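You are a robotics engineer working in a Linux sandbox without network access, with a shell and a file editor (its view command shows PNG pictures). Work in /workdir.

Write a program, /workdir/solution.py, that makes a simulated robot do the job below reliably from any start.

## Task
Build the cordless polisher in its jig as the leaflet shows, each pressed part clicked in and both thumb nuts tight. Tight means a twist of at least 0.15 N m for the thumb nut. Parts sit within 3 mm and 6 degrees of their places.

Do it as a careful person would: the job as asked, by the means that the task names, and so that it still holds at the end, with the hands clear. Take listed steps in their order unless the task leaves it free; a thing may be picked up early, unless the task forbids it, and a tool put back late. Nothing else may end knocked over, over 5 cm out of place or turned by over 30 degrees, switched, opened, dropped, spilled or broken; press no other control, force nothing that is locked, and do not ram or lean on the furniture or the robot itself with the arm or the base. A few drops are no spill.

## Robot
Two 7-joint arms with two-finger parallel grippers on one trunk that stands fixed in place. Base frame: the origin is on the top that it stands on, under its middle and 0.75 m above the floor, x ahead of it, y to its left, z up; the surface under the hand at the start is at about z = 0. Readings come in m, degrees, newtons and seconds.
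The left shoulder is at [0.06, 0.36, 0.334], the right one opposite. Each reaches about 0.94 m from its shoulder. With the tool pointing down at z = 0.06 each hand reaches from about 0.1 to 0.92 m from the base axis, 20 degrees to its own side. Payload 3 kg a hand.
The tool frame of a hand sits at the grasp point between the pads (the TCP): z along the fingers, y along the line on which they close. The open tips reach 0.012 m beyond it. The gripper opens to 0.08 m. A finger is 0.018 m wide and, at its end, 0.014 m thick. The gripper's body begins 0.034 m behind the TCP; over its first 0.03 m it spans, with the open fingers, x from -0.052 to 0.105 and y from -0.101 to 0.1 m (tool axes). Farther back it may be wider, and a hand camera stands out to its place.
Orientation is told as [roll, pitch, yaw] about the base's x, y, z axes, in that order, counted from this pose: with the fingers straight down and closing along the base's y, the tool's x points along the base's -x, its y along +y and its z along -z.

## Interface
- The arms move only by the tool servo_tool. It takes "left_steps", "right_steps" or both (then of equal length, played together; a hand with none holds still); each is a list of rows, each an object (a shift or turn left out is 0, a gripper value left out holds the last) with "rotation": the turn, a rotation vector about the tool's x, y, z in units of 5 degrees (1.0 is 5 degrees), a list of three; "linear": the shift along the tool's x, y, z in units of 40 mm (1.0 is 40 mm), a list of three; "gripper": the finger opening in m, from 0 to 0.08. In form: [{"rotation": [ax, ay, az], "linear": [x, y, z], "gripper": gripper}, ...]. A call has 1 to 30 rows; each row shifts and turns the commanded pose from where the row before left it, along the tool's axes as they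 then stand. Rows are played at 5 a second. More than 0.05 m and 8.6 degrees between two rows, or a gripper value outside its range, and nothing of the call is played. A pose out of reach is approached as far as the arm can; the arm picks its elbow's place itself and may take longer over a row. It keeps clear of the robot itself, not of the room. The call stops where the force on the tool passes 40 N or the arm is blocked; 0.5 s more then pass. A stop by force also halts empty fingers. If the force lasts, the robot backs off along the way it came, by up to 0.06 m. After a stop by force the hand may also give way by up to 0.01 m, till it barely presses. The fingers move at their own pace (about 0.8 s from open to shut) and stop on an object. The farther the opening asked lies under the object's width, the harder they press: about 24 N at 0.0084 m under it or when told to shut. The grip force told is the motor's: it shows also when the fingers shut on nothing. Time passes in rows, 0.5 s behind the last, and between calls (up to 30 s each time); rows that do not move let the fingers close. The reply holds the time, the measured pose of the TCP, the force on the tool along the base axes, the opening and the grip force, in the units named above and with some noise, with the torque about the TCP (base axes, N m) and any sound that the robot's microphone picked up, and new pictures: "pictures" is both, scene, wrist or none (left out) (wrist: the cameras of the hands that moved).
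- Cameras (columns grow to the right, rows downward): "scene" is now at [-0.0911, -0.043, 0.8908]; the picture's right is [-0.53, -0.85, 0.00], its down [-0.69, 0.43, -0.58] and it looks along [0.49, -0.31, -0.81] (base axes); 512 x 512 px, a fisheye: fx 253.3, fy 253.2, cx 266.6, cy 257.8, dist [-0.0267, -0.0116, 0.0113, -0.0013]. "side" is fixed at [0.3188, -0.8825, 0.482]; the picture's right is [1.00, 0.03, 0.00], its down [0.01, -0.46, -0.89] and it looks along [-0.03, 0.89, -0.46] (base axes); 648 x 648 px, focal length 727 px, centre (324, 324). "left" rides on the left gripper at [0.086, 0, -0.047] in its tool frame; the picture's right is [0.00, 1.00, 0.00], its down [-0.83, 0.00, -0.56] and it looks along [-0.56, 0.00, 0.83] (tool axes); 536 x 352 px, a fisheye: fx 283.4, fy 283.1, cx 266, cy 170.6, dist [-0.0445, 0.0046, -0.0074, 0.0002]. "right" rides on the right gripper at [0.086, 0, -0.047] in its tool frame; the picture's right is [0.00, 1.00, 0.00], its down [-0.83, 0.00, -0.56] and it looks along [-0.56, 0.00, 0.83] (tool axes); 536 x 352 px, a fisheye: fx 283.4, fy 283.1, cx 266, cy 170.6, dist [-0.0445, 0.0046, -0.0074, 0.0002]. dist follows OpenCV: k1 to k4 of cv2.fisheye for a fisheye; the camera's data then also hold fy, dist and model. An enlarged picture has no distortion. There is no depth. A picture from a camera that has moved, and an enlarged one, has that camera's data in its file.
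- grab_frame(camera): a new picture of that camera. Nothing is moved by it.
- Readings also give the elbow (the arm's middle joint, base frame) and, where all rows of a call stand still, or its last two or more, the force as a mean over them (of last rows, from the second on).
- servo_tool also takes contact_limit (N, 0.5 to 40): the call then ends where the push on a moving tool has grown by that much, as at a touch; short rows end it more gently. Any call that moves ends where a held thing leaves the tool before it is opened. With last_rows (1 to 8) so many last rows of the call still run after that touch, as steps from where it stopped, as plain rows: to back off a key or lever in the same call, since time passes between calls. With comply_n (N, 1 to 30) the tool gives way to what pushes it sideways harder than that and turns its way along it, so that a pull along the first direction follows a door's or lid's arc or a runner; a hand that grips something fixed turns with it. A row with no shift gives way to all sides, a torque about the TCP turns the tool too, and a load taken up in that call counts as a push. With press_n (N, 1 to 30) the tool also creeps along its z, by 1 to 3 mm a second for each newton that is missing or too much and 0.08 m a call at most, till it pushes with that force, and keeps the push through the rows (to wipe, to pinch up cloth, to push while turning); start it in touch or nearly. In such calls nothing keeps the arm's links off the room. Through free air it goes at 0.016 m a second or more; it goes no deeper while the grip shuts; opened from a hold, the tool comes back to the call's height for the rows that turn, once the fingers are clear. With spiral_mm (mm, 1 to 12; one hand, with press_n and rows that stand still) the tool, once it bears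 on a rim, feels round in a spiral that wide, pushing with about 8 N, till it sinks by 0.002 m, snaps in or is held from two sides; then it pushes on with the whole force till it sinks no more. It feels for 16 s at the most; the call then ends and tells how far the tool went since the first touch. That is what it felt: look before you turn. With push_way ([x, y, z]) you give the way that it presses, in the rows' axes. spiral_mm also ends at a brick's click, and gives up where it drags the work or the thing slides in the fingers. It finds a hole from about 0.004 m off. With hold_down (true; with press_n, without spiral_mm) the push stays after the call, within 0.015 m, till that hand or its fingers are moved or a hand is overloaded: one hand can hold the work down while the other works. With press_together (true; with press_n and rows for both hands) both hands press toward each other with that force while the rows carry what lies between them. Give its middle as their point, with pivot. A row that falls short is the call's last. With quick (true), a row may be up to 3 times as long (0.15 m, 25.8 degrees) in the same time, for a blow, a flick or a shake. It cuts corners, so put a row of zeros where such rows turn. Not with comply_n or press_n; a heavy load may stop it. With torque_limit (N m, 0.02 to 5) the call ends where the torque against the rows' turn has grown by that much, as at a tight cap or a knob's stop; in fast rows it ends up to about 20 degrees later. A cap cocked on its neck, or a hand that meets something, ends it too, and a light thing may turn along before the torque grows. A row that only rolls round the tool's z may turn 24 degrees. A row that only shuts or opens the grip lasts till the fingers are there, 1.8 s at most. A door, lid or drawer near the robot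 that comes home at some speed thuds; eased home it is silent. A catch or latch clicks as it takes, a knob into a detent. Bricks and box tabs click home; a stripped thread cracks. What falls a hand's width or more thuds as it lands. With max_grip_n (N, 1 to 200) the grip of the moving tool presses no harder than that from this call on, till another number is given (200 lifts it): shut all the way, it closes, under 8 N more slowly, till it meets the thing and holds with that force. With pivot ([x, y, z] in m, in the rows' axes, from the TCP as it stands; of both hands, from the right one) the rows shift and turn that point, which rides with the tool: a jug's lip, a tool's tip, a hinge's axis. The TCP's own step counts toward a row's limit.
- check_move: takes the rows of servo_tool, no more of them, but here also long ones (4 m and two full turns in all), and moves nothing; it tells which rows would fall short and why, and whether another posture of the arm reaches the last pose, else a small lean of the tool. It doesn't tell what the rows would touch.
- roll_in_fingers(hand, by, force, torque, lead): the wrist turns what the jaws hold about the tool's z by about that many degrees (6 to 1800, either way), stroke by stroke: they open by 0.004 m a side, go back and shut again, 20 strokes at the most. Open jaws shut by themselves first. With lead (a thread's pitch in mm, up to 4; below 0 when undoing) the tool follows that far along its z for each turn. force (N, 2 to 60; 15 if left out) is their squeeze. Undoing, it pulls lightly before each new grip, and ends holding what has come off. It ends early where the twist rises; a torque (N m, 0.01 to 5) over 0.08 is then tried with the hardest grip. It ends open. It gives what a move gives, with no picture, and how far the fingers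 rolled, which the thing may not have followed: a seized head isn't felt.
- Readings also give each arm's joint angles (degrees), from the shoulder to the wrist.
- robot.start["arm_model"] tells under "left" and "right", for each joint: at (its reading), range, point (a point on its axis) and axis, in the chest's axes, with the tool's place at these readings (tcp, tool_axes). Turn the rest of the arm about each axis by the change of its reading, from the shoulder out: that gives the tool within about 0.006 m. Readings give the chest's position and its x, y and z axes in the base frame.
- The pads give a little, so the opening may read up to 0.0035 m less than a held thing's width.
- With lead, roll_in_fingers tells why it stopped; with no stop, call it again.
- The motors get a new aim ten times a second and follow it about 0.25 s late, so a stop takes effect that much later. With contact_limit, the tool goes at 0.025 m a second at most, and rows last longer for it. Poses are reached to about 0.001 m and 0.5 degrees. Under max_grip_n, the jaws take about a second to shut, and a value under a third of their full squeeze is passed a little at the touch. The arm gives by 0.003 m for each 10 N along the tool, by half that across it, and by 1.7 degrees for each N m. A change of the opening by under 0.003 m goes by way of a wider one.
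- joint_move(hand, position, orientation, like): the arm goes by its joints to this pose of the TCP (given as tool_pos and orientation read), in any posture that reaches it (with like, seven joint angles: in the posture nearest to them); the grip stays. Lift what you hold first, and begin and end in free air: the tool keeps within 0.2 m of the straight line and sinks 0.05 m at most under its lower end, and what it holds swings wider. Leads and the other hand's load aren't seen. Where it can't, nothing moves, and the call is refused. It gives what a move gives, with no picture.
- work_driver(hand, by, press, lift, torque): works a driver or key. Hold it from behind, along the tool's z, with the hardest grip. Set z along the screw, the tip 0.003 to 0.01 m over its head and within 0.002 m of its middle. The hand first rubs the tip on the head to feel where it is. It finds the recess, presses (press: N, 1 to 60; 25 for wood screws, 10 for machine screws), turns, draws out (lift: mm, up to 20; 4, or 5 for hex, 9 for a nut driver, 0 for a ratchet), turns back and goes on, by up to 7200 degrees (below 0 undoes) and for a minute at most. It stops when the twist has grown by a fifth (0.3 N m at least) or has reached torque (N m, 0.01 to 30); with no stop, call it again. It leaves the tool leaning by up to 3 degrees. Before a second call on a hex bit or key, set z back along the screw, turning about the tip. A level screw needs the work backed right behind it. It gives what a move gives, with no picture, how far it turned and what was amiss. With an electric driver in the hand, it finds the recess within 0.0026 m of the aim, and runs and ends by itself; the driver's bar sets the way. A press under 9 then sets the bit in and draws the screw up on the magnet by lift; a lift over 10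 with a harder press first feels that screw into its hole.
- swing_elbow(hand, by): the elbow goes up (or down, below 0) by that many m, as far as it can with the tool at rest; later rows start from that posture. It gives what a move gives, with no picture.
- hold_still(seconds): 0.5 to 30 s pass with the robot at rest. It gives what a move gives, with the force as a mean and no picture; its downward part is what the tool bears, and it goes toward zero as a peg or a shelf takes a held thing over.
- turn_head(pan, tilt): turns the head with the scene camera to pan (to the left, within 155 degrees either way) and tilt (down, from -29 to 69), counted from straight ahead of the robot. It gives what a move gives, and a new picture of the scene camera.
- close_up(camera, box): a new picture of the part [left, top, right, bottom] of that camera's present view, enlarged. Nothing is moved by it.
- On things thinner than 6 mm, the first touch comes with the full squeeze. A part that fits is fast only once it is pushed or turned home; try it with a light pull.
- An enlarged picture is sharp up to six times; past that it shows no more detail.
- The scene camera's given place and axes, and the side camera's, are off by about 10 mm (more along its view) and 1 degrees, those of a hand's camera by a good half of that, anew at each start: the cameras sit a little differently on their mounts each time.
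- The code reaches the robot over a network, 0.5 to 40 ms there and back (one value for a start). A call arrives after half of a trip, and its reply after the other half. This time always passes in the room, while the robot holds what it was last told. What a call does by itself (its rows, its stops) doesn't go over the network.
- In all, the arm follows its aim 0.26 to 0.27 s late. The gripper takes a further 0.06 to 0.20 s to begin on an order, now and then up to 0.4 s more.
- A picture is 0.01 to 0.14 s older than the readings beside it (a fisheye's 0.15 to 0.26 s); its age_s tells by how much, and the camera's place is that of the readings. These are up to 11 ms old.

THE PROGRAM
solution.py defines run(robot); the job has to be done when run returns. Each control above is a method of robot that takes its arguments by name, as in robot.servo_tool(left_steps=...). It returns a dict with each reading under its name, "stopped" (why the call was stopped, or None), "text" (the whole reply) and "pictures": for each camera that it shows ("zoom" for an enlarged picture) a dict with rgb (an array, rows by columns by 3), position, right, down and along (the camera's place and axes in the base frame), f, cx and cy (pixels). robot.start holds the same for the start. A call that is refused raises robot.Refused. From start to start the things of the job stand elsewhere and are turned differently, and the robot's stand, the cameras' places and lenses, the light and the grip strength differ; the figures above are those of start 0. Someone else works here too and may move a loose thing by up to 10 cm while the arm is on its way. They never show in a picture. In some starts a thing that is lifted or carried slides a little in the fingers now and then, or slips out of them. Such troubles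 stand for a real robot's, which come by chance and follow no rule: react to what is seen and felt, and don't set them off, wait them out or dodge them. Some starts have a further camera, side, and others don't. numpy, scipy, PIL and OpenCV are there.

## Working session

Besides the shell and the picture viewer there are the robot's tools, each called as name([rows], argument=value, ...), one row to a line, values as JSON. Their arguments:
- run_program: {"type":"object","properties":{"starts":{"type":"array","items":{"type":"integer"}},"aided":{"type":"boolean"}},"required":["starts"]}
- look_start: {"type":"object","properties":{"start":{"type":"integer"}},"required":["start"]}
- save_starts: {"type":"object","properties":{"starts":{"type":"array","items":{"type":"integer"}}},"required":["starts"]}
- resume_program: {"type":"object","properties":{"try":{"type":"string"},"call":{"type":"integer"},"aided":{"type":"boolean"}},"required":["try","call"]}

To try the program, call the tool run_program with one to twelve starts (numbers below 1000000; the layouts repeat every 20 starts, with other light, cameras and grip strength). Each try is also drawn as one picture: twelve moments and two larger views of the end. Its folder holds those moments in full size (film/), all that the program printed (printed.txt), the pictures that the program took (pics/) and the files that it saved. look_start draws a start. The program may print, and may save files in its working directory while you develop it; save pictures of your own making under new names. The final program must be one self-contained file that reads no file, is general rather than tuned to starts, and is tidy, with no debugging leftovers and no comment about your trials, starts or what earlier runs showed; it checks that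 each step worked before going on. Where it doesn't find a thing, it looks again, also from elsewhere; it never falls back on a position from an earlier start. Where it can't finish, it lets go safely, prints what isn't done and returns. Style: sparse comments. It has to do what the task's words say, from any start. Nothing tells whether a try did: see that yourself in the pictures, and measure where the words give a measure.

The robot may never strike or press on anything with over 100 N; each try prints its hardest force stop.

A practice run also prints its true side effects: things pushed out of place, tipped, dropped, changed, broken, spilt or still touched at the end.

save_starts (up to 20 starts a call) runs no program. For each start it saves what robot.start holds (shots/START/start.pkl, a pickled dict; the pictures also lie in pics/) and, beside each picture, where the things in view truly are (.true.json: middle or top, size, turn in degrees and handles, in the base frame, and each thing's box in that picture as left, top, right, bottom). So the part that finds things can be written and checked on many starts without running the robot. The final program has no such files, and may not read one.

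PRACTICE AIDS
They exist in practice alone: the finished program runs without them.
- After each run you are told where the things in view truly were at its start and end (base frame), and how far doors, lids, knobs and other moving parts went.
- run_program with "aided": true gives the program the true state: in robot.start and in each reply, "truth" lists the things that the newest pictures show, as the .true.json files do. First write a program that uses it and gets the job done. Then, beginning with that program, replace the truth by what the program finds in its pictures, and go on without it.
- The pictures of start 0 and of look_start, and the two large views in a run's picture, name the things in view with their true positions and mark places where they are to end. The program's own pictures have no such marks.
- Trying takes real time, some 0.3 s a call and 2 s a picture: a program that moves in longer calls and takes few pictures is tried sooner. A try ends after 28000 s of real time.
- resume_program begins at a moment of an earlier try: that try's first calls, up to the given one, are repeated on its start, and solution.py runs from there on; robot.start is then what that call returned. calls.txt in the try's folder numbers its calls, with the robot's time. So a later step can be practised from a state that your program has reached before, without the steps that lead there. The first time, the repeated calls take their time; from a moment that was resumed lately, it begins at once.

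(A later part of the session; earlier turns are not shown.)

```bash
cd /workdir; sed -n 1,420p dev/p3_job.py
```

```text
# ---------------------------------------------------------------- the job

@dataclass(eq=False)
class Step:
    """Heights are those of the part's underside above the mat, except `tip`, which counts from that underside."""
    name: str
    kind: str
    u: float          # place along the housing
    seat: float
    entry: float      # where it would stand on the rim of its seat, or on its pin
    width: float      # between the fingers
    tip: float        # fingertips when it is held
    clicks: bool = False
    pin: Shape = None
    turns: tuple = (0, 180)   # hand's yaw against the housing when it is put in
    offset: float = 0.0       # grip along the part
    leans: tuple = (0, -8, -16)

    @property
    def height(self):
        return SHAPES[self.kind].height


STEPS = [
    Step('ball bearing', 'bearing', SPINDLE_U, 4, 10, 26, 6, turns=(90, 270)),
    Step('geared spindle', 'spindle', SPINDLE_U, 4.3, 15, 8, 34, True),
    Step('spindle bush', 'bush', SPINDLE_U, 20.3, 62.3, 18, 3, pin=SPINDLE_PIN),
    Step('motor', 'motor', POCKETS['motor'][0], 4, 11, 28, 7, turns=(0,), offset=-11, leans=(-8, -16)),
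    Step('switch', 'switch', POCKETS['switch'][0], 4, 11, 24, 11, True),
    Step('speed control', 'speed', POCKETS['speed'][0], 4, 11, 36, 12, True),
    Step('battery pack', 'battery', POCKETS['battery'][0], 4, 11, 38, 11),
    Step('top shell', 'lid', 0, RIM_Z, 41, 56, 9, leans=(0,)),
    Step('first thumb nut', 'nut', STUD_US[0], LID_Z, 47, 19.5, 3, pin=STUD_PIN, leans=(0,)),
    Step('second thumb nut', 'nut', STUD_US[1], LID_Z, 47, 19.5, 3, pin=STUD_PIN, leans=(0,)),
    Step('power button', 'button', POCKETS['switch'][0], 38.2, 47, 17, 3, True, STEM_PIN),
    Step('speed wheel', 'wheel', POCKETS['speed'][0], 38.7, 47, 16, 3, True, STEM_PIN),
    Step('balance ring', 'ring', SPINDLE_U, LID_Z, 62.3, 32, 3, pin=SPINDLE_PIN),
    Step('backing plate', 'plate', SPINDLE_U, 50, 62.3, 50, 8, True, SPINDLE_PIN),
    Step('polishing pad', 'pad', SPINDLE_U, 71, 77, 56, 8, True, PLATE_PIN),
]
JIG = np.vstack([HOUSING.lines[:, :3], fill(264, 46, FLOOR_Z, step=5)] + [circle(3, 47, u) for u in STUD_US]
                + [fill(164, 10, 12, step=4) + [0, v, 0] for v in (-34, 34)]
                + [fill(11, 34, 12, u, 4) for u in (-143.5, 143.5)])
HOVER, MAT_EDGE = 85.0, 112.0
POSSIBLE, LIKELY, CLEAR, SURE = 0.5, 0.58, 0.72, 0.85  # merits of a sighting


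def bulk(kind):
    """Points on the upper side of a part."""
    shape = SHAPES[kind]
    points = np.vstack([shape.face, *shape.solids] + [rim[::3, :3] for rim in shape.rims])
    return np.vstack([points, fill(274, 56, 24, step=5)]) if kind == 'lid' else points


def aligned(kind, T, like):
    """The same pose of a part, counted with the heading nearest to that of `like`."""
    period = SHAPES[kind].period
    return flat(T[:3, 3], heading(like) + (wrap(heading(T) - heading(like), period) if period else 0))


def alike(kind, a, b):
    return np.linalg.norm((a - b)[:3, 3]) < 4 and abs(wrap(heading(aligned(kind, a, b)) - heading(b))) < 5


def near(a, b):
    return np.hypot(*(a - b)[:2, 3]) < 12


def tumbled(kind, T):
    return kind != 'lid' and tilt(T) > 30


def askew(kind, pitch):
    """How far from upright a part is when it is pitched by this angle."""
    return abs(wrap(pitch, 180 if SHAPES[kind].reversible else 360))


def levelled(step, T):
    """The upright pose that has the gripped stretch of a leaning part in the same place."""
    waist = (step.tip + 3) * UP
    return flat(apply(T, waist) - waist, heading(T))


class Missed(Trouble):
    pass


class Lost(Trouble):
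    pass


class Job:
    def __init__(self, robot):
        self.link = Link(robot)
        self.arms = [Arm(self.link, hand) for hand in ('left', 'right')]
        self.arm = self.housing = None
        self.sightings = {kind: [] for kind in SHAPES}
        self.homes = {}       # where the parts lay at first
        self.fixtures = []
        self.done = []
        self.held = None      # pose of the part in the hand
        self.lost = None      # where the part in work is to be looked for
        self.stuck = None     # a step whose part could not be pressed home
        self.setbacks = 0

    @property
    def mat(self):
        return self.housing[2, 3]

    def seat(self, step):
        return self.housing @ flat([step.u, 0, step.seat])

    # -------------------------------------------------------- getting about

    def use(self, arm):
        if arm is not self.arm:
            if self.arm:
                self.arm.rise(300)
                self.arm.park()
            self.arm = arm
            arm.come(330)
        elif abs(arm.reading('joint angles')[[2, 4]]).max() > 25 and self.held is None:
            arm.rise(160)
            arm.come(200)

    def arms_for(self, place):
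        return sorted(self.arms, key=lambda arm: -np.linalg.norm(place[:2] - arm.foot) - 150 * (arm is self.arm))

    def safe_height(self, *goals):
        tallest = max([62] + [step.seat + step.height for step in self.done])
        below = [hang(T) for T in (self.arm.tool, *goals)] + ([] if self.held is None else [np.linalg.norm(self.held[:3, 3])])
        return (6 if self.housing is None else self.mat) + tallest + 12 + max(below)

    def way_to(self, goal):
        z, here = self.safe_height(goal), self.arm.tool
        way = [at_height(here, z)] * int(here[2, 3] < z - 3) + [at_height(goal, z)] * int(goal[2, 3] < z - 3)
        return way + [goal]

    def obstacles(self, but=None):
        points = [apply(self.housing, JIG)] + [apply(holder, circle(12, 10)) for holder in self.fixtures]
        points += [apply(self.seat(step), bulk(step.kind)) for step in self.done]
        points += [apply(T, bulk(kind)) for kind in SHAPES for T in self.wanted(kind) if but is None or not near(T, but)]
        return np.vstack(points)

    def outreach(self, tool):
        """How far the hand's body stands out beyond the housing's axis, away from the robot."""
        body = apply(tool, [[105, 0, -40], [0, 101, -40], [0, -101, -40]])[:, 0].max()
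        return max(body, apply(tool, [0, 0, -200])[0] + 30) - self.housing[0, 3]

    def beyond(self, edge):
        """Stands in for whatever is on the bench past the mat."""
        return apply(self.housing, fill(1200, 120, 95, step=12) - [0, (edge + 60) * np.sign(self.housing[1, 0]), 0])

    def carry(self, step, goal):
        """Takes the held part to a pose of the hand, clear of all things but no higher than need be."""
        arm, load = self.arm, apply(self.held, np.vstack([bulk(step.kind), np.zeros(3)]))
        points = np.vstack([self.obstacles(), self.beyond(max(MAT_EDGE, self.outreach(arm.tool) + 10))])

        def lowest(T):
            about, heights = around(T, points), self.mat + 14 + max(hang(T), hang(T, load)) + np.arange(0, 190, 3)
            return heights[bisect(heights[:-1], 9, key=lambda z: room_for(at_height(T, z), arm.gap + 1, about, load))]

        def route(v):
            ends = [arm.tool, at_height(goal, arm.tool[2, 3])]
            across = self.housing[:3, 1]
            lane = [moved(T, across * (v - across @ (T - self.housing)[:3, 3])) for T in ends if v is not None]
            path = arm.path(lane + ends[1:], 20)
            heights = [lowest(T) for T in path]
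            heights[-1] = max(heights[-1], goal[2, 3])
            return [at_height(T, max(heights[max(i - 1, 0):i + 2])) for i, T in enumerate(path)] + [goal]

        def exposure(way):
            places = np.array([T[:3, 3] for T in [arm.tool] + way])
            return np.linalg.norm(np.diff(places, axis=0), axis=1) @ (places[1:, 2] - self.mat - load[:, 2].max()) ** 2

        def passable(way):
            return all(arm.reaches([moved(T, [-6, 0, 0]) for T in way[first:-1:2]] + [goal]) for first in (2, 3))
        direct = route(None)
        lanes = [] if step.kind == 'lid' or self.setbacks > 1 else [route(v) for v in range(-80, 81, 20)]
        way = next(way for way in sorted(lanes + [direct], key=exposure) if way is direct or passable(way))
        log('   carry', np.array([T[2, 3] - self.mat - load[:, 2].max() for T in way]).round().astype(int).tolist(), 'x', np.array([T[0, 3] for T in way])[[0, len(way) // 2, -1]].round(), '%.2f' % (exposure(way) / exposure(direct)))  #DEV
        arm.rise(way[0][2, 3], gently=15)
        arm.move(*way[1:], step=24, rest=1)

    # -------------------------------------------------------- finding things

    def begin(self):
        for arm in self.arms:
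            arm.rise(420)
        self.arms[1].park()
        guess = self.first_glance()
        for arm in self.arms:
            self.use(arm)
            self.measure_housing(guess if self.housing is None else self.housing)
            for u in (70, 190, 300):
                for kind, merit, T in self.survey(u, 0, [kind for kind in SHAPES if not self.sure_of(kind)]):
                    self.remember(kind, merit, T)
        self.homes = {kind: self.wanted(kind) for kind in SHAPES}
        for kind, known in self.sightings.items():
            del known[len(self.homes[kind]):]

    def first_glance(self):
        for pan, tilt in ((0, 67), (-30, 60), (30, 60), (0, 50)):
            guess = spot_housing(View(self.link('turn_head', pan=pan, tilt=tilt)['pictures']['scene']))
            if guess is not None:
                return guess
        raise Trouble('the lower shell was not found')

    def visit(self, way):
        """Follows a way with the open hand, if the arm can."""
        if not self.arm.reaches(way):
            return False
        try:
            self.arm.move(*way, opening=80, rest=2)
        except Trouble as trouble:
            log('TROUBLE visit', trouble)  #DEV
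            self.arm.rise(200)
            self.arm.come(200)
            return False
        return True

    def view_of(self, target, radius, yaw, lean=0):
        """Takes the hand's camera to face a place. Gives its picture, or None if the arm does not get there."""
        axes = hand_pose(target, yaw, lean)[:3, :3]
        goal = pose(target - axes @ (CAMERA_AT + 185 * CAMERA_AXES[:, 2]), axes)
        if self.housing is not None:
            goal[0, 3] = max(goal[0, 3], self.housing[0, 3] - 80) - max(0, self.outreach(goal) - MAT_EDGE - 45)
        inward = np.r_[self.arm.foot - target[:2], 0] / np.linalg.norm(self.arm.foot - target[:2])
        if any(self.visit(self.way_to(moved(goal, pull * inward))) for pull in (0, 45, 90)):
            return self.arm.look(target, radius)

    def measure_housing(self, guess):
        arm, views, poses = self.arm, [], []
        stations = [(60, -90, 0), (65, 0, -20), (-60, 0, 15), (-60, 90, 0)]
        for u, turn, lean in stations + [(0, turn + 20, lean) for _, turn, lean in stations]:
            line = self.arm.outward(guess)
            tag('cal')  #DEV
            view = self.view_of(apply(line, [u, 0, 12]), 78, heading(line) + turn * arm.side, lean)
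            T, support = find_housing(view, guess) if view else (None, 0)
            if support < 0.4:
                continue
            log('cal view', desc(T), round(support, 2))  #DEV
            views.append((view, support))
            poses.append(T)
            guess = T
            if len(views) >= 4:
                arm.mount, housing, supports = calibrate([v for v, _ in views], poses, None if self.housing is None else self.mat)
                log('CAL', arm.hand, arm.mount, desc(housing), np.array(supports))  #DEV
                kept = [together / alone for together, (_, alone) in zip(supports, views)]
                if min(kept) > 0.8:
                    break
                del views[np.argmin(kept)], poses[np.argmin(kept)]
        else:
            raise Trouble(f'the {arm.hand} camera could not measure the lower shell')
        views = [view for view, _ in views]
        if self.housing is None:
            arm.mount, housing, _ = calibrate(views, poses, self.feel_mat(housing))
            log('CAL', arm.hand, arm.mount, desc(housing), np.array(_))  #DEV
        self.housing = housing
        beside = np.vstack([fill(200, 6, 0, step=4) + [0, v, 0] for v in (-50, 50)])
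        arm.white = np.median(np.vstack([view.colours(apply(housing, beside)) for view in views]), 0)

    def feel_mat(self, housing):
        """The mat's height, from a touch on a stud."""
        arm, top = self.arm, apply(housing, [STUD_US[0], 0, STUD_Z + TIP])
        arm.move(*self.way_to(hand_pose(top + 8 * UP, heading(arm.outward(housing)))), step=25, opening=0)
        touched = arm.descend(top[2] - 4, 4, 1)
        off = arm.tool[2, 3] - top[2]
        log('   floor', touched, '%.2f' % (housing[2, 3] + off), arm.reading('force'))  #DEV
        arm.rise(self.safe_height())
        arm.grip(80)
        return housing[2, 3] + off * (touched and abs(off) < 3)

    def measure_studs(self):
        """Sets the housing's pose by its two studs."""
        found = []
        for u in STUD_US:
            foot = self.housing @ flat([u, 0, 0])
            goal = hand_pose(foot[:3, 3] + (45 + HOVER) * UP, heading(self.arm.outward(self.housing)))
            self.arm.move(*self.way_to(goal), rest=2)
            found.append(self.find_pin(STUD_PIN, foot, 42))
        if all(T is not None for T in found):
            first, second = (T[:3, 3] for T in found)
            way = (first - second) / np.linalg.norm(first - second)
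            self.housing = flat((first + second - sum(STUD_US) * way) / 2, np.degrees(np.arctan2(way[1], way[0])))
            log('   studs', desc(self.housing), '%.1f' % np.linalg.norm(first - second))  #DEV

    def find_pin(self, shape, foot, height):
        tag('pin', height, foot)  #DEV
        T, support = fit([self.arm.look(foot[:3, 3] + height * UP, 25)], shape, foot, [2, 2, 0, 0, 0, 0])
        log('   pin', round(support, 2), (T - foot)[:2, 3], T[:2, 3])  #DEV
        return T if support > 0.55 else None

    def survey(self, u, v, kinds):
        """Looks out along the mat from a place given against the housing. Gives (kind, merit, pose) of what it sees."""
        line = self.arm.outward(self.housing)
        way = self.way_to(hand_pose(apply(line, [u, v, 185]), heading(line)))
        if not kinds or not self.visit(way):
            return []
        tag('survey')  #DEV
        view = self.arm.look_around()
        origin = view.camera[:3, 3]
        middle = np.r_[origin[:2] + line[:2, 0] * 0.55 * origin[2], self.mat]
        return [(kind, merit, T) for kind in kinds for merit, T in find(view, kind, middle, 0.7 * origin[2])
                if -175 < T[0, 3] - self.housing[0, 3] < MAT_EDGE + 10]

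    def taken(self, kind, merit, T):
        """Whether a spot is known to hold something else."""
        others = [self.seat(step) for step in self.done if abs(self.seat(step)[2, 3] - T[2, 3]) < 8 and step.kind != 'lid']
        others += [other for known in self.sightings.values() for better, other in known if better >= merit]
        return any(near(T, other) for other in others + self.fixtures * (kind != 'spindle'))

    def remember(self, kind, merit, T):
        """Each spot is taken for the part that it looks most like."""
        if merit >= LIKELY and not self.taken(kind, merit, T):
            self.forget(T)
            self.sightings[kind] = sorted(self.sightings[kind] + [(merit, T)], key=lambda known: -known[0])

    def forget(self, T):
        for known in self.sightings.values():
            known[:] = [(merit, other) for merit, other in known if not near(T, other)]

    def sure_of(self, kind):
        return sum(merit > SURE for merit, _ in self.sightings[kind]) >= sum(step.kind == kind for step in STEPS)

    def wanted(self, kind):
        return [T for _, T in self.sightings[kind][:sum(s.kind == kind and s not in self.done for s in STEPS)]]

    def afloat(self, kind, T):
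        """Whether nothing is known to bear a part in this pose."""
        body, points = apply(T, bulk(kind)), self.obstacles(T)
        under = points[spacing(points, body.mean(0)) < spacing(body, body.mean(0)).max() + 3]
        return not self.mat - 9 < body[:, 2].min() < under[:, 2].max(initial=self.mat) + 3

    def views_of(self, target, radius):
        arm = self.arm
        for twist, lean in ((10, 0), (100, 0), (55, 0), (-40, -20), (40, -20), (0, -35), (145, 0)):
            view = self.view_of(target, radius, arm.side * (arm.bearing(target) + twist), lean)
            if view:
                yield view

    def hunt(self, step, place, reach):
        """Looks at a place from several sides for a part that may lie anyhow. Gives the best (merit, pose)."""
        self.use(self.arms_for(place)[0])
        kind, seat, shape, levels = step.kind, self.seat(step), SHAPES[step.kind], [0]
        if spacing(apply(self.housing, JIG), place).min() < reach:
            levels += [RIM_Z] + [LID_Z] * (step.seat >= RIM_Z)
        target = np.r_[place[:2], self.mat + 10 + np.mean(levels)]
        tag('hunt', step.kind, target)  #DEV
        stations = self.views_of(target, reach + 15 + 60 * (kind == 'lid'))
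        views = list(islice(stations, 2))
        if len(views) < 2:
            return 0.0, seat
        built = [self.seat(other) for other in self.done if other.u != step.u and other.kind != 'lid']

        def rated(found):
            merit, T = found
            doubtful = any(near(T, other) for other in built) or self.afloat(kind, T)
            if merit > 0.45: log('     cand', round(merit, 2), desc(T), 'tilt %.1f' % tilt(T), 'doubt' * int(doubtful), 'taken' * self.taken(kind, merit, T))  #DEV
            return 0.0 if self.taken(kind, merit, T) else merit - 0.25 * doubtful, T
        expected = [moved(seat, rise * UP) for rise in np.arange(0, step.entry - step.seat + 2, 2)]
        found = find_in_space(views, kind, [np.r_[place[:2], self.mat + z] for z in levels], reach, expected)
        merit, T = best_of([(0.0, seat), *map(rated, found)])
        if merit < SURE and kind != 'lid':
            views += islice(stations, 1)
            log('     tumbled search')  #DEV
            for other in map(rated, find_tumbled(views, kind, target + 15 * UP, reach)):
                if other[0] > merit + 0.03:
                    merit, T = other
                if other[0] > CLEAR:
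                    break
        log('   hunt', place[:2].round(), reach, round(merit, 2), desc(T), 'tilt %.1f' % tilt(T), DEV.truth(step, T))  #DEV
        if abs(T[2, 3] - self.mat) < 1.5 and tilt(T) < 8:
            T = flat(np.r_[T[:2, 3], self.mat], heading(T))
            T, _ = fit(views, shape, T, [2, 2, 0, 0, 0, 2 * bool(shape.period)])
        return merit, T if tilt(T) > 4 else flat(T[:3, 3], heading(T))

    def leads(self, step, place):
        """Places worth a close look, with their reach: where a part was last, what surveys show, the whole mat."""
        yield place, 55
        patches = [apply(self.housing, [u, v, 0]) for u in range(-400, 401, 100) for v in (-100, 0, 100)]
        tried, stations = [], list(product(self.arms, (-30, 70, 180, 300, 400), (0, 75, -50)))
        stations += [(None, patch, 0) for patch in patches]

        def remoteness(station):
            arm, u, v = station
            if arm is None:
                return np.linalg.norm(u - place) + 100
            middle = apply(arm.outward(self.housing), [u + 50, 2 * v * arm.side, 0])
            return np.linalg.norm(middle - place) + 100 * (arm is not self.arm)
        while stations:
            arm, u, v = stations.pop(min(range(len(stations)), key=lambda i: remoteness(stations[i])))
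            if arm is None:
                yield u, 55
                continue
            self.use(arm)
            for kind, merit, T in self.survey(u, v * arm.side, [step.kind])[:2]:
                if merit > 0.45 and not self.taken(kind, merit, T) and not any(near(T, other) for other in tried):
                    tried.append(T)
                    yield T[:3, 3], 20

    def search(self, step):
        last, self.lost = self.seat(step)[:3, 3] if self.lost is None else self.lost, None
        best = 0.0, None
        for place, reach in self.leads(step, last):
            found = self.hunt(step, place, reach)
            if 0.4 < found[0] < CLEAR and reach > 20:
                found = self.hunt(step, apply(found[1], step.height / 2 * UP), 20)
            best = best_of([best, found])
            if best[0] > CLEAR:
                break
        if best[0] < LIKELY:
            raise Lost(f'the {step.name} was not found')
        self.remember(step.kind, 1.0, best[1])

    def locate(self, step):
        if self.lost is not None or not self.sightings[step.kind]:
            self.search(step)
```

```bash
cd /workdir; sed -n 420,901p dev/p3_job.py
```

```text
            self.search(step)
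        return min(self.wanted(step.kind), key=lambda T: np.linalg.norm((T - self.seat(step))[:2, 3]))

    def look_at(self, step, T):
        radius = min(np.hypot(*bulk(step.kind)[:, :2].T).max(), 60)
        return self.arm.look(T[:3, 3] + step.height / 2 * UP, radius + step.height / 3 + 12)

    def inspect(self, step, T):
        """A close look at a loose part. Gives its pose, or None if it is not where it was seen before."""
        tag('inspect', step.kind, T)  #DEV
        found = find(self.look_at(step, T), step.kind, T[:3, 3], 8, T)
        log('   inspect', [(round(float(m), 2), desc(T), DEV.truth(step, T)) for m, T in found[:1]], np.array([m for m, T in found[1:3]]))  #DEV
        found = [seen for merit, seen in found if merit > max(POSSIBLE, found[0][0] - 0.1) and alike(step.kind, seen, T)]
        return aligned(step.kind, found[0], T) if found else None

    # -------------------------------------------------------- picking up

    def placing_turn(self, step):
        arm, along = self.arm, heading(self.housing)
        if step.kind == 'nut':
            return self.stroke_start(step) - along
        return min(step.turns, key=lambda turn: abs(arm.side * arm.unwound(along + turn) - 120))

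    def grasp(self, step, T, yaw, lean, lift=0):
        height = step.tip + lift + TIP * np.cos(np.radians(lean)) + 9 * abs(np.sin(np.radians(lean)))
        return hand_pose(apply(levelled(step, T), [step.offset, 0, height]), yaw, lean)

    def upright_grasps(self, step, T):
        """Ways to take a part that stands or leans, as (cost, hand's pose, width, whether the hold is a poor one)."""
        shape = SHAPES[step.kind]
        yaws = heading(T) + self.placing_turn(step) + np.arange(0, 360, shape.period) if shape.period else np.arange(0, 360, 15)
        lifts = [0] + [lift for lift in (2, 4, 6) if step.tip + lift < min(step.height, shape.face[0, 2]) - 2.4]
        for yaw, lean, lift in product(yaws, step.leans, lifts):
            tool = self.grasp(step, T, yaw, lean, lift)
            cant = abs(tool[:3, 1] @ T[:3, 2])
            yield abs(lean) / 4 + 25 * cant + (lift and 10 + lift), tool, step.width + 12 * cant, lift or tilt(T) > 4

    def tumbled_grasps(self, step, T):
        """Ways to take a tumbled part so that leaning the hand turns it up again."""
        shape = SHAPES[step.kind]
        core, body = shape.solids[0], apply(T, np.vstack(shape.solids))
        waist = apply(T, (core.min(0) + core.max(0)) / 2)
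        top = body[:, 2].max() if shape.period else waist[2] + abs(T[2, 2]) * np.ptp(core[:, 2]) / 2
        floor = np.clip(body[:, 2].min(), self.mat - 6, self.mat)
        for yaw in range(0, 360, 5 if shape.period or abs(T[2, 2]) < 0.7 else 15):
            forward, side = rot('z', yaw).T[:2]
            across = abs(side @ T[:3, :3])
            cant = np.sqrt(max(0, 1 - across[:2].max() ** 2)) if shape.period else across[2]
            extent = (apply(T, core) if step.kind == 'spindle' else body) @ side
            if cant > 0.4 or np.ptp(extent) > 72:
                continue
            middle = waist + side * ((extent.max() + extent.min()) / 2 - waist @ side)
            pitch = np.degrees(np.arctan2(T[:3, 2] @ forward, T[2, 2]))
            for lean, lift in product((-25, -20, -10, 0, 15, 30, 40), (0, 3, 6, 12)):
                tool = hand_pose(middle, yaw, lean)
                tool[2, 3] = max(waist[2] + 3, floor + 1.5 + hang(tool)) + lift
                tips = apply(tool, [[-9, 0, TIP], [9, 0, TIP]])[:, 2].min()
                if tips < top - 3.5 and apply(np.linalg.inv(tool), body)[:, 2].min() > -30:
                    left = askew(step.kind, pitch + np.arange(-20, 61) - lean).min()
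                    yield max(left, 5) / 3 + abs(lean) / 12 + 25 * cant + lift / 2, tool, np.ptp(extent), True

    def plan(self, step, T):
        """The best grasp that is free and in reach, as (hand's pose, opening, whether the hold is a poor one), or None."""
        arm, points, options = self.arm, self.obstacles(T), []
        grasps = self.tumbled_grasps if tumbled(step.kind, T) else self.upright_grasps
        for (cost, tool, width, poor), spare in product(grasps(step, T), (14, 8)):
            twist = arm.twist(tool)
            room = room_for(tool, width + spare, around(tool, points)) if -105 < twist < 195 else 0
            if room > 0.8:
                cost += max(0, 7 - room) + abs(twist - 50) / 50 + (14 - spare) / 3 + max(0, self.outreach(tool) - MAT_EDGE) / 20
                options.append((cost, tool, width + spare, poor))
        tried, barely = set(), None
        for _, tool, opening, poor in sorted(options, key=lambda option: option[0]):
            way, stance = self.way_to(moved(tool, HOVER * UP)) + [tool], tuple(np.round(arm.angles(tool) / [14, 4, 90]))
            if stance not in tried and arm.reaches(way):
                log('   plan', arm.angles(tool)[:2], tool[:3, 3], poor, round(opening, 1), 'tried', len(tried), 'room %.1f' % room_for(tool, opening, points))  #DEV
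                if arm.reaches(way + [moved(tool, shift) for shift in ([-3, 3, -1.5], [-3, -3, -1.5])]):
                    return tool, opening, poor
                barely = barely or (tool, opening, poor)
            tried.add(stance)
        return barely

    def approach(self, step):
        """Brings the open fingers over the part. Gives the part's pose, the grasp and whether that is a poor one."""
        for first in (True, False):
            T = self.locate(step)
            self.lost = T[:3, 3]
            for arm in self.arms_for(T[:3, 3]):
                self.use(arm)
                choice = self.plan(step, T)
                if choice:
                    break
            self.forget(T)
            if not choice:
                raise Lost(f'no way was found to take the {step.name}')
            tool, opening, poor = choice
            arm.move(*self.way_to(moved(tool, HOVER * UP)), opening=opening, rest=2)
            seen = T if tilt(T) > 4 else self.inspect(step, T)
            if seen is not None or not first:
                break
        seen = T if seen is None else seen
        tool = seen @ np.linalg.inv(T) @ tool
        above = moved(tool, (min(step.height - step.tip, 14) + 4) * UP)
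        if tilt(T) > 4:
            above = at_height(tool, apply(T, bulk(step.kind))[:, 2].max() + hang(tool) + 5)
        arm.move(above, step=25)
        arm.settle(above, within=0.6)
        return seen, tool, poor

    def pick(self, step):
        T, tool, poor = self.approach(step)
        arm = self.arm
        if arm.descend(tool[2, 3], 5, 4) and arm.tool[2, 3] > tool[2, 3] + 2:
            raise Trouble(f'the fingers met something on their way to the {step.name}')
        arm.grip(0)
        self.link.events -= {'left the tool', 'snap'}
        log('   grip', (arm.tool - tool)[:3, 3], 'gap %.1f' % arm.gap, arm.reading('gripper_force'))  #DEV
        if tumbled(step.kind, T) and arm.gap > 4:
            self.held = np.linalg.inv(arm.tool) @ T
            raise Trouble(f'the {step.name} has to be turned up')
        if not arm.holds(step.width):
            raise Trouble(f'the fingers did not close on the {step.name}')
        upright = flat(levelled(step, T)[:3, 3], arm.angles(arm.tool)[0] - self.placing_turn(step))
        self.held, self.lost = np.linalg.inv(arm.tool) @ upright, None
        self.held[1, 3] = 0
        if not self.setbacks:
            self.homes[step.kind].insert(0, T)
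            self.fixtures += [T] * (step.kind == 'spindle')
        if poor and self.setbacks < 7:
            raise Trouble(f'the {step.name} has to be set down and taken afresh')

    def home_for(self, step):
        """The hand's pose that puts the held part on a place which it or another part has left."""
        points, radius = self.obstacles(), min(np.hypot(*bulk(step.kind)[:, :2].T).max(), 30)
        for home in sum(self.homes.values(), self.homes[step.kind]):
            free = spacing(points, home[:3, 3]).min() > radius + 2 or step.kind == 'spindle'
            choice = free and self.plan(step, home)
            if choice:
                return moved(choice[0], home[:3, 3] - (choice[0] @ self.held)[:3, 3])

    def righting_pose(self, step):
        """The hand's pose that puts a tumbled part on a free spot of the mat, as upright as the hand can lean it."""
        arm, load = self.arm, apply(self.held, bulk(step.kind))
        points = np.vstack([self.obstacles(), self.beyond(MAT_EDGE)])
        low, high = np.sort([T[:3, 3] for T in sum(self.homes.values(), [])], 0)[[1, -2]]
        radius = np.linalg.norm(load - load.mean(0), axis=1).max()
        spots = [(spot, spacing(points, spot).min() - radius) for spot in lattice((low + high) / 2, (high - low) / 2 * [1, 1, 0], 16)]
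        leans = []
        for lean in range(-30, 71, 5):
            tool = hand_pose([0, 0, 0], 0, lean)
            drop = max(0, hang(tool) + 1.5 - hang(tool, load))
            if drop < 9:
                left = askew(step.kind, tilt(tool @ self.held))
                leans.append((max(left, 15) / 3 + drop / 2 + abs(lean) / 30, lean, self.mat + hang(tool, load) + drop))
        options = [(cost + np.linalg.norm(spot - arm.tool[:3, 3]) / 100 + max(0, 30 - space) / 8
                    + abs(twist - (170 if lean > 10 else 50)) / 60, spot, z, arm.side * (arm.bearing(spot) + twist), lean)
                   for (cost, lean, z), (spot, space), twist in product(sorted(leans)[:5], spots, range(-90, 191, 20)) if space > 8]
        refused = set()
        for _, spot, z, yaw, lean in sorted(options, key=lambda option: option[0]):
            goal, stance = hand_pose(np.r_[spot[:2], z], yaw, lean), (*np.round(spot[:2] / 60), round(yaw / 30), lean // 15)
            if stance not in refused and room_for(goal, arm.gap + 12, around(goal, points), load) > 3:
                if arm.reaches(self.way_to(goal) + [moved(goal, [-5, 0, -3])]):
                    log('   righting', goal[:3, 3], arm.angles(goal)[:2], 'left %.0f' % tilt(goal @ self.held), 'refused', len(refused))  #DEV
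                    return goal
                refused.add(stance)

    def set_down(self, step):
        arm = self.arm
        righting = tumbled(step.kind, arm.tool @ self.held)
        goal = self.righting_pose(step) if righting else self.home_for(step)
        if goal is not None:
            self.carry(step, moved(goal, 20 * UP))
            arm.settle(moved(goal, 20 * UP), within=0.3 + righting)
            arm.descend(max(goal[2, 3] - 8, self.mat + hang(goal) + 1), 4, 3)
            log('   set down', (arm.tool - goal)[:3, 3], arm.reading('force'))  #DEV
            if step.kind == 'spindle' and not righting and arm.tool[2, 3] > goal[2, 3] + 4:
                arm.feel_for_hole()

    # -------------------------------------------------------- putting in

    def check_hold(self, step, trust=0.5):
        """Makes sure that the part is still between the fingers, and follows it if it has slid."""
        if not self.arm.holds(step.width):
            raise Trouble(f'the {step.name} is no longer held properly')
        tag('hold', step.kind, self.held)  #DEV
        view, shape = self.arm.look_between_fingers(), SHAPES[step.kind]

        def seen(drop, pitch, give):
            guess = view.tool @ pose([0, 0, drop], rot('y', pitch)) @ self.held
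            T, support = fit([view], shape, guess, [2, 0.3, 2, 0, give, 0.5 * bool(shape.period)], axes=view.tool[:3, :3])
            return support * min(1, Match(view, shape, T, 0.5).seen / in_view), np.linalg.inv(view.tool) @ T
        in_view = Match(view, shape, view.tool @ self.held, 0.5).seen
        support, held = seen(0, 0, 0)
        log('   hold', round(support, 2), (held - self.held)[:3, 3], DEV.truth(step, view.tool @ self.held))  #DEV
        if support < 0.7:
            slid = max((seen(drop, pitch, 3) for drop in (0, 3, 6, 9) for pitch in (0, -12, 12)), key=lambda s: s[0])
            log('   hold alt', round(slid[0], 2), (slid[1] - self.held)[:3, 3], '%.1f' % tilt(slid[1] @ np.linalg.inv(self.held)))  #DEV
            if slid[0] > support + 0.2:
                support, held = slid
        shift, pitch = (held - self.held)[:3, 3] * [1, 0, 1], tilt(held @ np.linalg.inv(self.held))
        if support > 0.75 and 2 < pitch < 9 and step.kind not in ('nut', 'lid') and not step.offset:
            self.held = pose(self.held[:3, 3] + shift, held[:3, :3])
        elif self.setbacks < 2 and step.kind != 'spindle' and (support < 0.45 or pitch > 4):
            raise Trouble(f'the {step.name} has turned in the fingers')
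        elif support > 0.45 and np.linalg.norm(shift) > 1:
            self.held = moved(self.held, (shift[2] + 0.6 * shift[0]) * UP if shift[2] > 1.5 else trust * shift)

    def aim(self, step):
        """Looks where exactly the part has to go."""
        arm, seat = self.arm, self.seat(step)
        if step.kind == 'lid':
            self.measure_studs()
            return self.seat(step)
        over = self.grasp(step, seat, heading(seat) + self.placing_turn(step), 0)
        arm.move(*self.way_to(at_height(over, self.mat + step.entry + HOVER + step.tip)), rest=2,
                 opening=60 if self.held is None else None)
        if step.pin:
            T = self.find_pin(step.pin, at_height(seat, self.mat), step.entry - 5)
            return seat if T is None else at_height(T, seat[2, 3])
        tag('seat', step.kind, self.housing)  #DEV
        T, support = fit([arm.look(seat[:3, 3], 55)], HOUSING, self.housing, [1, 1, 0, 0, 0, 0.1], (1.5, 1.2, 0.8, 0.5, 0.5))
        log('   housing', round(support, 2), desc(T))  #DEV
        if support > 0.22:
            self.housing = T
        return self.seat(step)

    def holding_at(self, step, seat, height, shift=(0, 0)):
        """The hand's pose with the held part at a height over the mat, in line with its seat."""
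        return at_height(seat, self.mat) @ flat([*shift, height]) @ np.linalg.inv(self.held)

    def load_height(self):
        return (self.arm.tool @ self.held)[2, 3] - self.mat

    def lower(self, step, height, limit, pace=1.5):
        """Lowers the held part to a height, fingers permitting. True if it met something on the way."""
        height = max(height, RIM_Z + 0.8 - step.tip)
        return self.arm.descend(self.arm.tool[2, 3] + height - self.load_height(), limit, pace)

    def ease(self, step):
        """Lets a wide part slide in the fingers when its catch snatches it."""
        if step.kind in ('plate', 'pad'):
            self.arm.grip(self.arm.gap - 3.6)
            log('   eased', self.arm.gap, self.arm.reading('gripper_force'))  #DEV

    def enter(self, step, seat, trust):
        """Starts the held part into its pocket or onto its pin."""
        arm = self.arm
        self.carry(step, self.holding_at(step, seat, step.entry + 13))
        self.check_hold(step, trust)
        self.ease(step)
        ends = apply(self.held, [[u, 0, 0] for u in ((110, -124) if step.kind == 'lid' else (0,))])

        def blocked(limit):
            met = self.lower(step, step.entry - 4, limit)
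            log('   entry %.1f' % (self.load_height() - step.entry), limit, met, arm.reading('force'))  #DEV
            return met and self.load_height() > step.entry - 1.5
        # A part that is held off its middle would turn in the fingers if it were pushed or dragged round.
        for shift in ((0, 0), (-1, 0), (1, 0), (0, 0.9), (0, -0.9)) if step.offset else ((0, 0),):
            above = self.holding_at(step, seat, step.entry + 4, shift)
            arm.rise(above[2, 3])
            arm.move(above, step=10)
            arm.settle(above, ends)
            if not blocked(4) or not step.offset and not blocked(8):
                return
        if not step.offset:
            arm.feel_for_hole()
        if self.load_height() > step.entry - 1.8:
            raise Missed(f'the {step.name} did not go in')

    def push_home(self, step):
        for tries_left in (2, 1, 0):
            self.lower(step, step.seat + 4, 6, 3)
            self.lower(step, step.seat - 2.5, 8)
            log('   seat %.1f' % (self.load_height() - step.seat), self.arm.reading('force'))  #DEV
            if self.load_height() < step.seat + 5 or step.clicks and 'snap' in self.link.events:
                break
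            if not tries_left or step.offset:
                raise Missed(f'the {step.name} stuck on its way in')
            self.arm.feel_for_hole()
        if step.clicks and 'snap' not in self.link.events:
            self.lower(step, step.seat - (6 if step.kind in ('plate', 'pad') else 2.5), 16)
            log('   seat harder %.1f' % (self.load_height() - step.seat), self.arm.reading('force'))  #DEV

    def insert(self, step, seat, trust=0.5):
        """Puts the held part in as far as the fingers can take it."""
        self.enter(step, seat, trust)
        if step.kind != 'nut':
            self.push_home(step)

    def release(self, step):
        self.held = None
        self.arm.grip(step.width + 9)
        self.arm.rise(self.mat + step.seat + step.height + TIP + 12, gently=10)

    def tamp(self, step, limits=(8, 14, 22)):
        """Presses a part home with the fingertips. Gives how high it then stands over its seat."""
        opening = 11 if step.kind in ('bush', 'ring') else 0
        arm, top = self.arm, apply(self.seat(step), [70 * (step.kind == 'lid'), 0, step.height + TIP])
        along = heading(self.housing)
        goal = hand_pose(top + 12 * UP, along + 90 * round((arm.angles(arm.tool)[0] - along) / 90))
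        if near(arm.tool, goal) and arm.tool[2, 3] < goal[2, 3] + 10:
            arm.move(goal, opening=opening, rest=3)
        else:
            arm.move(*self.way_to(goal), opening=opening)
        arm.settle(goal, within=0.8)
        for limit in limits:
            arm.descend(top[2] - 6, limit)
            proud = arm.tool[2, 3] - top[2]
            log('   tamp', step.kind, limit, '%.1f' % proud, arm.reading('force'))  #DEV
            if proud < 0.8:
                break
        arm.rise(goal[2, 3])
        return proud

    def looks_placed(self, step):
        arm, seat = self.arm, self.seat(step)
        goal = moved(arm.tool, seat[:3, 3] + (step.height + HOVER) * UP - arm.tool[:3, 3])
        arm.move(*self.way_to(goal), opening=60, rest=2)
        tag('placed', step.kind, seat)  #DEV
        view, shape = self.look_at(step, seat), SHAPES[step.kind]
        T, support = fit([view], shape, seat, [1, 1, 0, 0, 0, 0.5 * bool(shape.period)])
        log('   placed', round(support, 2), (T - seat)[:2, 3], '%.2f' % wrap(heading(T) - heading(seat)), 'app %.2f' % appearance(view, step.kind, T), DEV.truth(step, seat))  #DEV
        return support * appearance(view, step.kind, T) > 0.5 and np.linalg.norm((T - seat)[:3, 3]) < 2.8

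    # -------------------------------------------------------- thumb nuts

    def stroke_start(self, step):
        arm = self.arm
        return arm.side * arm.bearing(self.seat(step)[:3, 3]) + (190 if arm.side > 0 else 100)

    def regrip(self, step, stud, yaw, tip, opening):
        """Lets go of the nut, turns back clear of the stems beside it and takes hold again."""
        arm = self.arm
        back = yaw - arm.angles(arm.tool)[0]
        arm.play([{'gripper': (step.width + 6.5) / 1000}, {}] + arm.plumb(arm.tool[2, 3] - self.mat - 62, 10) + roll(-back))
        goal = hand_pose(np.r_[stud, self.mat + tip + TIP], yaw)
        arm.play(arm.rows([goal]) + [{}, {'gripper': opening / 1000}])

    def screw(self, step, stud):
        """Runs down and tightens the nut that the fingers hold on its stud."""
        arm, start = self.arm, self.stroke_start(step)
        self.held = None
        arm.play([{}] * 4, press_n=4, comply_n=2)
        for torque in (0.22, 0.22, 0.18):
            for stroke in range(10):
                if stroke:
                    self.regrip(step, stud, start, 42, step.width - 5)
                stopped = arm.play(roll(280, 0.8 if stroke else 1.2), torque_limit=0.1)
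                log('   stroke', stroke, stopped, arm.tool[:3, 3], round(arm.angles(arm.tool)[0]), 'gap %.1f' % arm.gap, arm.reading('gripper_force'))  #DEV
                if not arm.holds(step.width):
                    raise Trouble(f'the {step.name} is not between the fingers')
                if stopped:
                    break
            self.regrip(step, stud, heading(self.arm.outward(self.housing)) + 30, 39.5, 0)
            reply = self.link('roll_in_fingers', hand=arm.hand, by=120, force=24, torque=torque, lead=1.0)
            log('   roll', [l for l in reply['text'].splitlines() if 'rolled' in l or 'stopped' in l])  #DEV
            if 'rose to the torque' in reply['text']:
                return
            self.regrip(step, stud, start, 42, step.width - 5)
        raise Trouble(f'the {step.name} did not get tight')

    def take_on_stud(self, step, T):
        goal = hand_pose(T[:3, 3] + (step.tip + 2 + TIP) * UP, self.stroke_start(step))
        self.arm.move(*self.way_to(moved(goal, 15 * UP)), opening=step.width + 7)
        self.arm.settle(moved(goal, 15 * UP))
        self.arm.descend(goal[2, 3], 5, 4)
        self.arm.grip(step.width - 5)

    # -------------------------------------------------------- the steps

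    def secure(self, always=False):
        """Presses every stack of clicked parts again for as long as one of them is heard to pop loose."""
        stacks = [[step for step in self.done if step.u == u and step.clicks] for u in (SPINDLE_U, 0, -27)]
        for _ in range(4):
            if not self.link.noticed('pop') and not always:
                return
            always = False
            for stack in filter(None, stacks):
                if stack[-1].kind != 'plate' and self.tamp(stack[-1], (10, 20)) > 2.5:
                    raise Trouble(f'the {stack[-1].name} stands too high')
        raise Trouble('a pressed part keeps coming loose')

    def on_seat(self, step, T):
        seat = self.seat(step)
        turned = abs(wrap(heading(aligned(step.kind, T, seat)) - heading(seat)))
        return np.hypot(*(T - seat)[:2, 3]) < 3 and tilt(T) < 10 and turned < 4 and T[2, 3] < self.mat + step.entry - 0.5

    def is_home(self, step, proud):
        """Whether a part that was let go at this height over its seat is home. In doubt it is pressed and felt."""
        clicked = not step.clicks or 'snap' in self.link.events
        if step.kind == 'plate':  # fingertips on top of it can jam it, so it is only ever pushed by its rim
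            return proud < (2.5 if clicked else 1.2) and (self.looks_placed(step) or self.setbacks > 0)
        return clicked and proud < 1.2 and self.looks_placed(step) or abs(self.tamp(step)) < 2

    def build(self, step):
        T = self.locate(step)
        self.use(self.arms_for(T[:3, 3])[0])
        if not self.on_seat(step, T) or step is self.stuck and step.kind not in ('nut', 'plate'):
            seat = self.aim(step)
            self.pick(step)
            try:
                self.insert(step, seat)
            except Missed:
                log('   MISSED')  #DEV
                self.arm.rise(self.safe_height(), gently=30)
                seat = self.aim(step)
                self.insert(step, seat, trust=1)
        elif step.kind == 'plate':
            seat = T
            self.pick(step)
            self.ease(step)
            self.push_home(step)
        else:
            seat = T
            self.forget(T)
            if step.kind == 'nut':
                self.take_on_stud(step, T)
        self.lost, proud = seat[:3, 3], np.inf
        if step.kind == 'nut':
            self.screw(step, seat[:2, 3])
            proud = 0
        elif self.held is not None:
            proud = self.load_height() - step.seat
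        if proud < np.inf:
            self.release(step)
        if not self.is_home(step, proud):
            self.stuck = step
            raise Trouble(f'the {step.name} is not in its place')
        self.lost = None
        self.done.append(step)

    def recover(self, step):
        """Frees the hand; a part that it still holds is set down. Notes where the part is to be looked for."""
        arm = self.arm
        if self.held is not None:
            try:
                if arm.gap > 3 and arm.reading('gripper_force') > 3 and not self.link.events & {'left the tool', 'snap'}:
                    self.set_down(step)
            except Trouble as trouble:
                print(f'{step.name}: {trouble}')
            self.held, self.lost = None, (arm.tool @ self.held)[:3, 3]
        if arm.gap > 2:
            arm.grip(max(arm.gap + 6, step.width + 9))
        arm.rise(self.safe_height(), gently=20)

    def run(self):
        if not DEV.restore(self):  #DEV
          self.begin()
        for step in STEPS:
            if step in self.done: continue  #DEV
            DEV.save(self, step)  #DEV
            self.setbacks = 0
            while step not in self.done:
                try:
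                    self.build(step)
                except Trouble as trouble:
                    print(f'{step.name}: {trouble}')
                    log('TROUBLE', trouble)  #DEV
                    self.recover(step)
                    self.setbacks += 5 if isinstance(trouble, Lost) else 1
                    if self.setbacks > 9:
                        raise
            self.secure(always=step is STEPS[-1])
            DEV.after(self, step)  #DEV


def roll(angle, lead=0.0):
    """Rows that turn the tool clockwise about its own axis while it advances by `lead`."""
    count = int(np.ceil(abs(angle) / 23.9))
    return [{'rotation': [0, 0, angle / count / 5], 'linear': [0, 0, lead / count / 40]} for _ in range(count)]


def run(robot):
    job = Job(robot)
    try:
        job.run()
    except Exception as trouble:
        log(__import__('traceback').format_exc())  #DEV
        print('Stopped:', trouble)
        print('Not done:', ', '.join(step.name for step in STEPS if step not in job.done))
    if job.arm:
        job.arm.rise(250)
```

```bash
cd /workdir; cat dev/p0_dev.py; cat dev/build.py dev/exp.py; cat /tmp/x.py; cat /tmp/base.py; ls runs/034_start11; sed -n '930,955p' runs/034_start11/calls.txt | cut -c1-260
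```

```text
import pickle, base64, time as _time
np.set_printoptions(suppress=True, precision=2, linewidth=220)
class DEV:
    count = 0; t = 0; label = None; things = None; state = None; n = 0
    @classmethod
    def note(c, link, control, args, reply):
        c.t = reply.get('t', c.t)
        if reply.get('truth'): c.things = reply['truth']
        s = reply.get('stopped')
        for line in reply['text'].splitlines():
            if line.startswith('heard'): log('   ***', line, 'call', c.count)
        if s and 'as much as was asked' not in s and 'torque' not in s and 'bears again' not in s: log('   STOP', control, s[:260])
    @classmethod
    def keep(c, arm, view):
        lens = {k: v for k, v in view.lens.items() if k != 'rgb'}
        with open('views.pkl', 'ab') as f:
            pickle.dump(dict(call=c.count, tag=c.label, hand=arm.hand, lens=lens, tcp=arm.tool[:3, 3], mount=arm.mount, white=arm.white, gap=arm.gap, truth=c.things, jpg=cv2.imencode('.png', view.lens['rgb'])[1]), f)
    @classmethod
    def truth(c, step, T):
        th = c.things
        while isinstance(th, dict): th = th.get('things') or next(iter(th.values()), None)
        if not th: return ''
        th = [t for t in th if t['name'] in step.name]
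        if not th: return ''
        mid = apply(T, [5 * (step.kind == 'motor'), 0, step.height / 2])
        t = min(th, key=lambda t: np.linalg.norm(np.array(t['centre']) * 1000 - mid))
        return f"TRUE-off {np.array(t['centre']) * 1000 - mid} yaw {t.get('yaw')} tilt {t.get('tilt')}"
    @classmethod
    def save(c, job, step):
        log('==', step.name, 'call', c.count)
        if step is STEPS[0] or step.kind == 'lid':
            log('   seen', {k: [(round(float(m), 2), T[:2, 3].round().astype(int).tolist()) for m, T in v] for k, v in job.sightings.items()})
        with open('states.pkl', 'ab') as f:
            pickle.dump((c.count, dict(arms=[(a.mount, a.white) for a in job.arms], arm=job.arms.index(job.arm), done=len(job.done), count=c.count,
                  rest={k: v for k, v in vars(job).items() if k not in ("link", "arms", "arm", "done", "stuck")})), f)
    @classmethod
    def after(c, job, step): pass
    @classmethod
    def restore(c, job):
        if not c.state: return False
        s = pickle.loads(base64.b64decode(c.state))
        for a, (m, w), lens in zip(job.arms, s['arms'], s['lenses']): a.mount, a.white, a.lens = m, w, dict(lens, rgb=np.zeros((352, 536, 1)))
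        job.arm = job.arms[s['arm']]; job.done = STEPS[:s['done']]; c.count = s['count']
        vars(job).update(s['rest'])
        return True
def log(*a):
    with open('log.txt', 'a') as f: print(f'{DEV.t:4.0f}', *a, file=f)
def tag(*a): DEV.label = a
def desc(T): return f"{T[:3,3]} {heading(T):.2f}"
"""build.py dev|final [run_dir step_index]"""
import sys,re,pickle,base64,json
D='/workdir/dev/'
src=''.join(open(D+f).read() for f in ('p1_vision.py','p2_arm.py','p3_job.py'))
if sys.argv[1]=='final':
    src=''.join(l for l in src.splitlines(True) if '#DEV' not in l).replace('          self.begin()','        self.begin()')
else:
    src+=open(D+'p0_dev.py').read()
    if len(sys.argv)>2:
        run=sys.argv[2]; S=[]
        with open(run+'/states.pkl','rb') as f:
            while True:
                try: S.append(pickle.load(f))
                except EOFError: break
        call,s=[x for x in S if x[1]['done']==int(sys.argv[3])][0]
        import glob
        st=run.split('_start')[1].strip('/'); first=sorted(glob.glob(f'/workdir/runs/*_start{st}/pics/000_left.json'))[-1]
        s['lenses']=[json.load(open(first.replace('left',h))) for h in ('left','right')]
        src+=f'DEV.state = {base64.b64encode(pickle.dumps(s))!r}\n'
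        src=src.replace("link.robot.start['pictures'][hand]","None")
        print('resume at call',call)
open('/workdir/solution.py','w').write(src)
open('/workdir/dev/sol.py','w').write(src)
compile(src,'solution.py','exec')
"""exp.py file : dev build with run() replaced by the file's"""
import sys,subprocess
subprocess.run([sys.executable,'/workdir/dev/build.py','dev']+sys.argv[2:])
s=open('/workdir/solution.py').read()+open(sys.argv[1]).read()
compile(s,'x','exec'); open('/workdir/solution.py','w').write(s)

TRUE=dict(bearing=[(307,155)],spindle=[(232,155)],bush=[(227,215)],motor=[(227,280)],ring=[(227,355)],speed=[(307,215)],switch=[(307,270)],battery=[(302,355)],wheel=[(209,60)],button=[(209,-120)],nut=[(227,-210),(227,-265)],plate=[(230,-345)],pad=[(230,-430)],lid=[(316,-327)])
def things():
    th = DEV.things
    while isinstance(th, dict): th = th.get('things') or next(iter(th.values()), None)
    return th or []
def quick_begin(job):
    for arm in job.arms: arm.rise(420)
    job.arms[1].park()
    guess = job.first_glance()
    for arm in job.arms:
        job.use(arm); job.measure_housing(guess if job.housing is None else job.housing)
    for k, ps in TRUE.items():
        job.sightings[k] = [(0.95, flat([*p, job.mat], 90)) for p in ps]
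    job.homes = {kind: job.wanted(kind) for kind in SHAPES}
KINDS = ['bearing', 'bush', 'motor', 'switch', 'speed', 'battery', 'ring', 'nut', 'button', 'wheel', 'plate', 'pad']
_leads = Job.leads
Job.leads = lambda self, step, place: islice(_leads(self, step, place), 2)
def truth_line(job, step, place):
    job.link('grab_frame', camera='scene')
    th = [t for t in things() if t['name'] in step.name]
    if not th: return log('   TRUE unseen')
    t = min(th, key=lambda t: np.linalg.norm(np.array(t['centre'][:2]) * 1000 - place[:2]))
    log('   TRUE', np.array(t['centre']) * 1000, 'yaw', t.get('yaw'), 'tilt', t.get('tilt'))
    return t
def toss(job, step, rng):
    arm = job.arm; here = arm.tool[:3, 3]
    for _ in range(20):
        spot = np.array([rng.uniform(240, 290), rng.uniform(150, 260) if arm.side > 0 else rng.uniform(-290, -200), 0])
        if step.kind in ('wheel', 'button'): spot = np.array([225, rng.uniform(-90, 20), 0])
        if spacing(job.obstacles(), spot).min() < 18: continue
        goal = hand_pose(spot, arm.side * (arm.bearing(spot) + 175), rng.uniform(55, 65))
        goal = at_height(goal, 60)
        while room_for(goal, 60, job.obstacles()) < 8 or goal[2, 3] < hang(goal) + 16: goal = moved(goal, 5 * UP)
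        if arm.reaches(job.way_to(goal)): break
    arm.move(*job.way_to(goal), step=25, rest=1)
    log('   TOSS', goal[:3, 3], arm.angles(goal))
    arm.grip(arm.gap + 14); job.link.events.add('left the tool')
    raise Trouble('tossed')
def run(robot):
    import os, re
    job = Job(robot); quick_begin(job)
    m = re.search(r'start(\d+)', os.getcwd()); log(os.getcwd())
    n = int(m[1]) if m else int(robot.start['left_tool_pos'][0] * 1e4)
    rng = np.random.default_rng(n + SEED)
    for kind in (KINDS[n % 12], KINDS[(n + 5) % 12], KINDS[(n + 3) % 12]):
        step = next(s for s in STEPS if s.kind == kind); count = 0
        for rep in range(3):
            if DEV.t > BUDGET or count > 0: break
            log('==', step.name, 'call', DEV.count); job.setbacks = 0; dropped = False; ok = False
            while job.setbacks < 7:
                try:
                    T = job.locate(step); job.use(job.arms_for(T[:3, 3])[0])
                    count += tumbled(kind, T)
                    job.pick(step)
                    if dropped: ok = True; job.link.events.clear(); raise Trouble('fine')
                    dropped = True; toss(job, step, rng)
                except Trouble as t:
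                    log('TROUBLE', t); job.recover(step); job.setbacks += 7 if isinstance(t, Lost) else 1
                    truth_line(job, step, job.lost if job.lost is not None else job.arm.tool[:3, 3])
                if ok: break
            log('RESULT', kind, ok, 'setbacks', job.setbacks, 'tumbled', count)
            if not ok: job.lost = None; job.sightings[kind] = []; break
            try: job.search(step)
            except Trouble: break
        job.lost = None
    job.arm.rise(250)
SEED, BUDGET = 0, 400

TRUE=dict(bearing=[(307,155)],spindle=[(232,155)],bush=[(227,215)],motor=[(227,280)],ring=[(227,355)],speed=[(307,215)],switch=[(307,270)],battery=[(302,355)],wheel=[(209,60)],button=[(209,-120)],nut=[(227,-210),(227,-265)],plate=[(230,-345)],pad=[(230,-430)],lid=[(316,-327)])
def things():
    th = DEV.things
    while isinstance(th, dict): th = th.get('things') or next(iter(th.values()), None)
    return th or []
def quick_begin(job):
    for arm in job.arms: arm.rise(420)
    job.arms[1].park()
    guess = job.first_glance()
    for arm in job.arms:
        job.use(arm); job.measure_housing(guess if job.housing is None else job.housing)
    for k, ps in TRUE.items():
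        job.sightings[k] = [(0.95, flat([*p, job.mat], 90)) for p in ps]
    job.homes = {kind: job.wanted(kind) for kind in SHAPES}
calls.txt
film
film.png
log.txt
pics
printed.txt
solution.py
views.pkl
930 350.9 s servo_tool
931 352.0 s servo_tool
932 353.8 s servo_tool
933 353.8 s grab_frame
934 353.9 s check_move
935 353.9 s check_move
936 353.9 s check_move
937 353.9 s check_move
938 354.0 s check_move
939 357.3 s servo_tool
940 357.6 s close_up
941 357.7 s check_move
942 357.8 s check_move
943 360.2 s servo_tool
944 360.6 s close_up
945 363.9 s servo_tool
946 365.9 s servo_tool
947 370.9 s joint_move
948 374.3 s joint_move
949 374.4 s check_move
950 374.4 s check_move
951 377.4 s servo_tool
952 377.7 s close_up
953 379.4 s servo_tool
954 380.1 s servo_tool
955 381.7 s servo_tool
```

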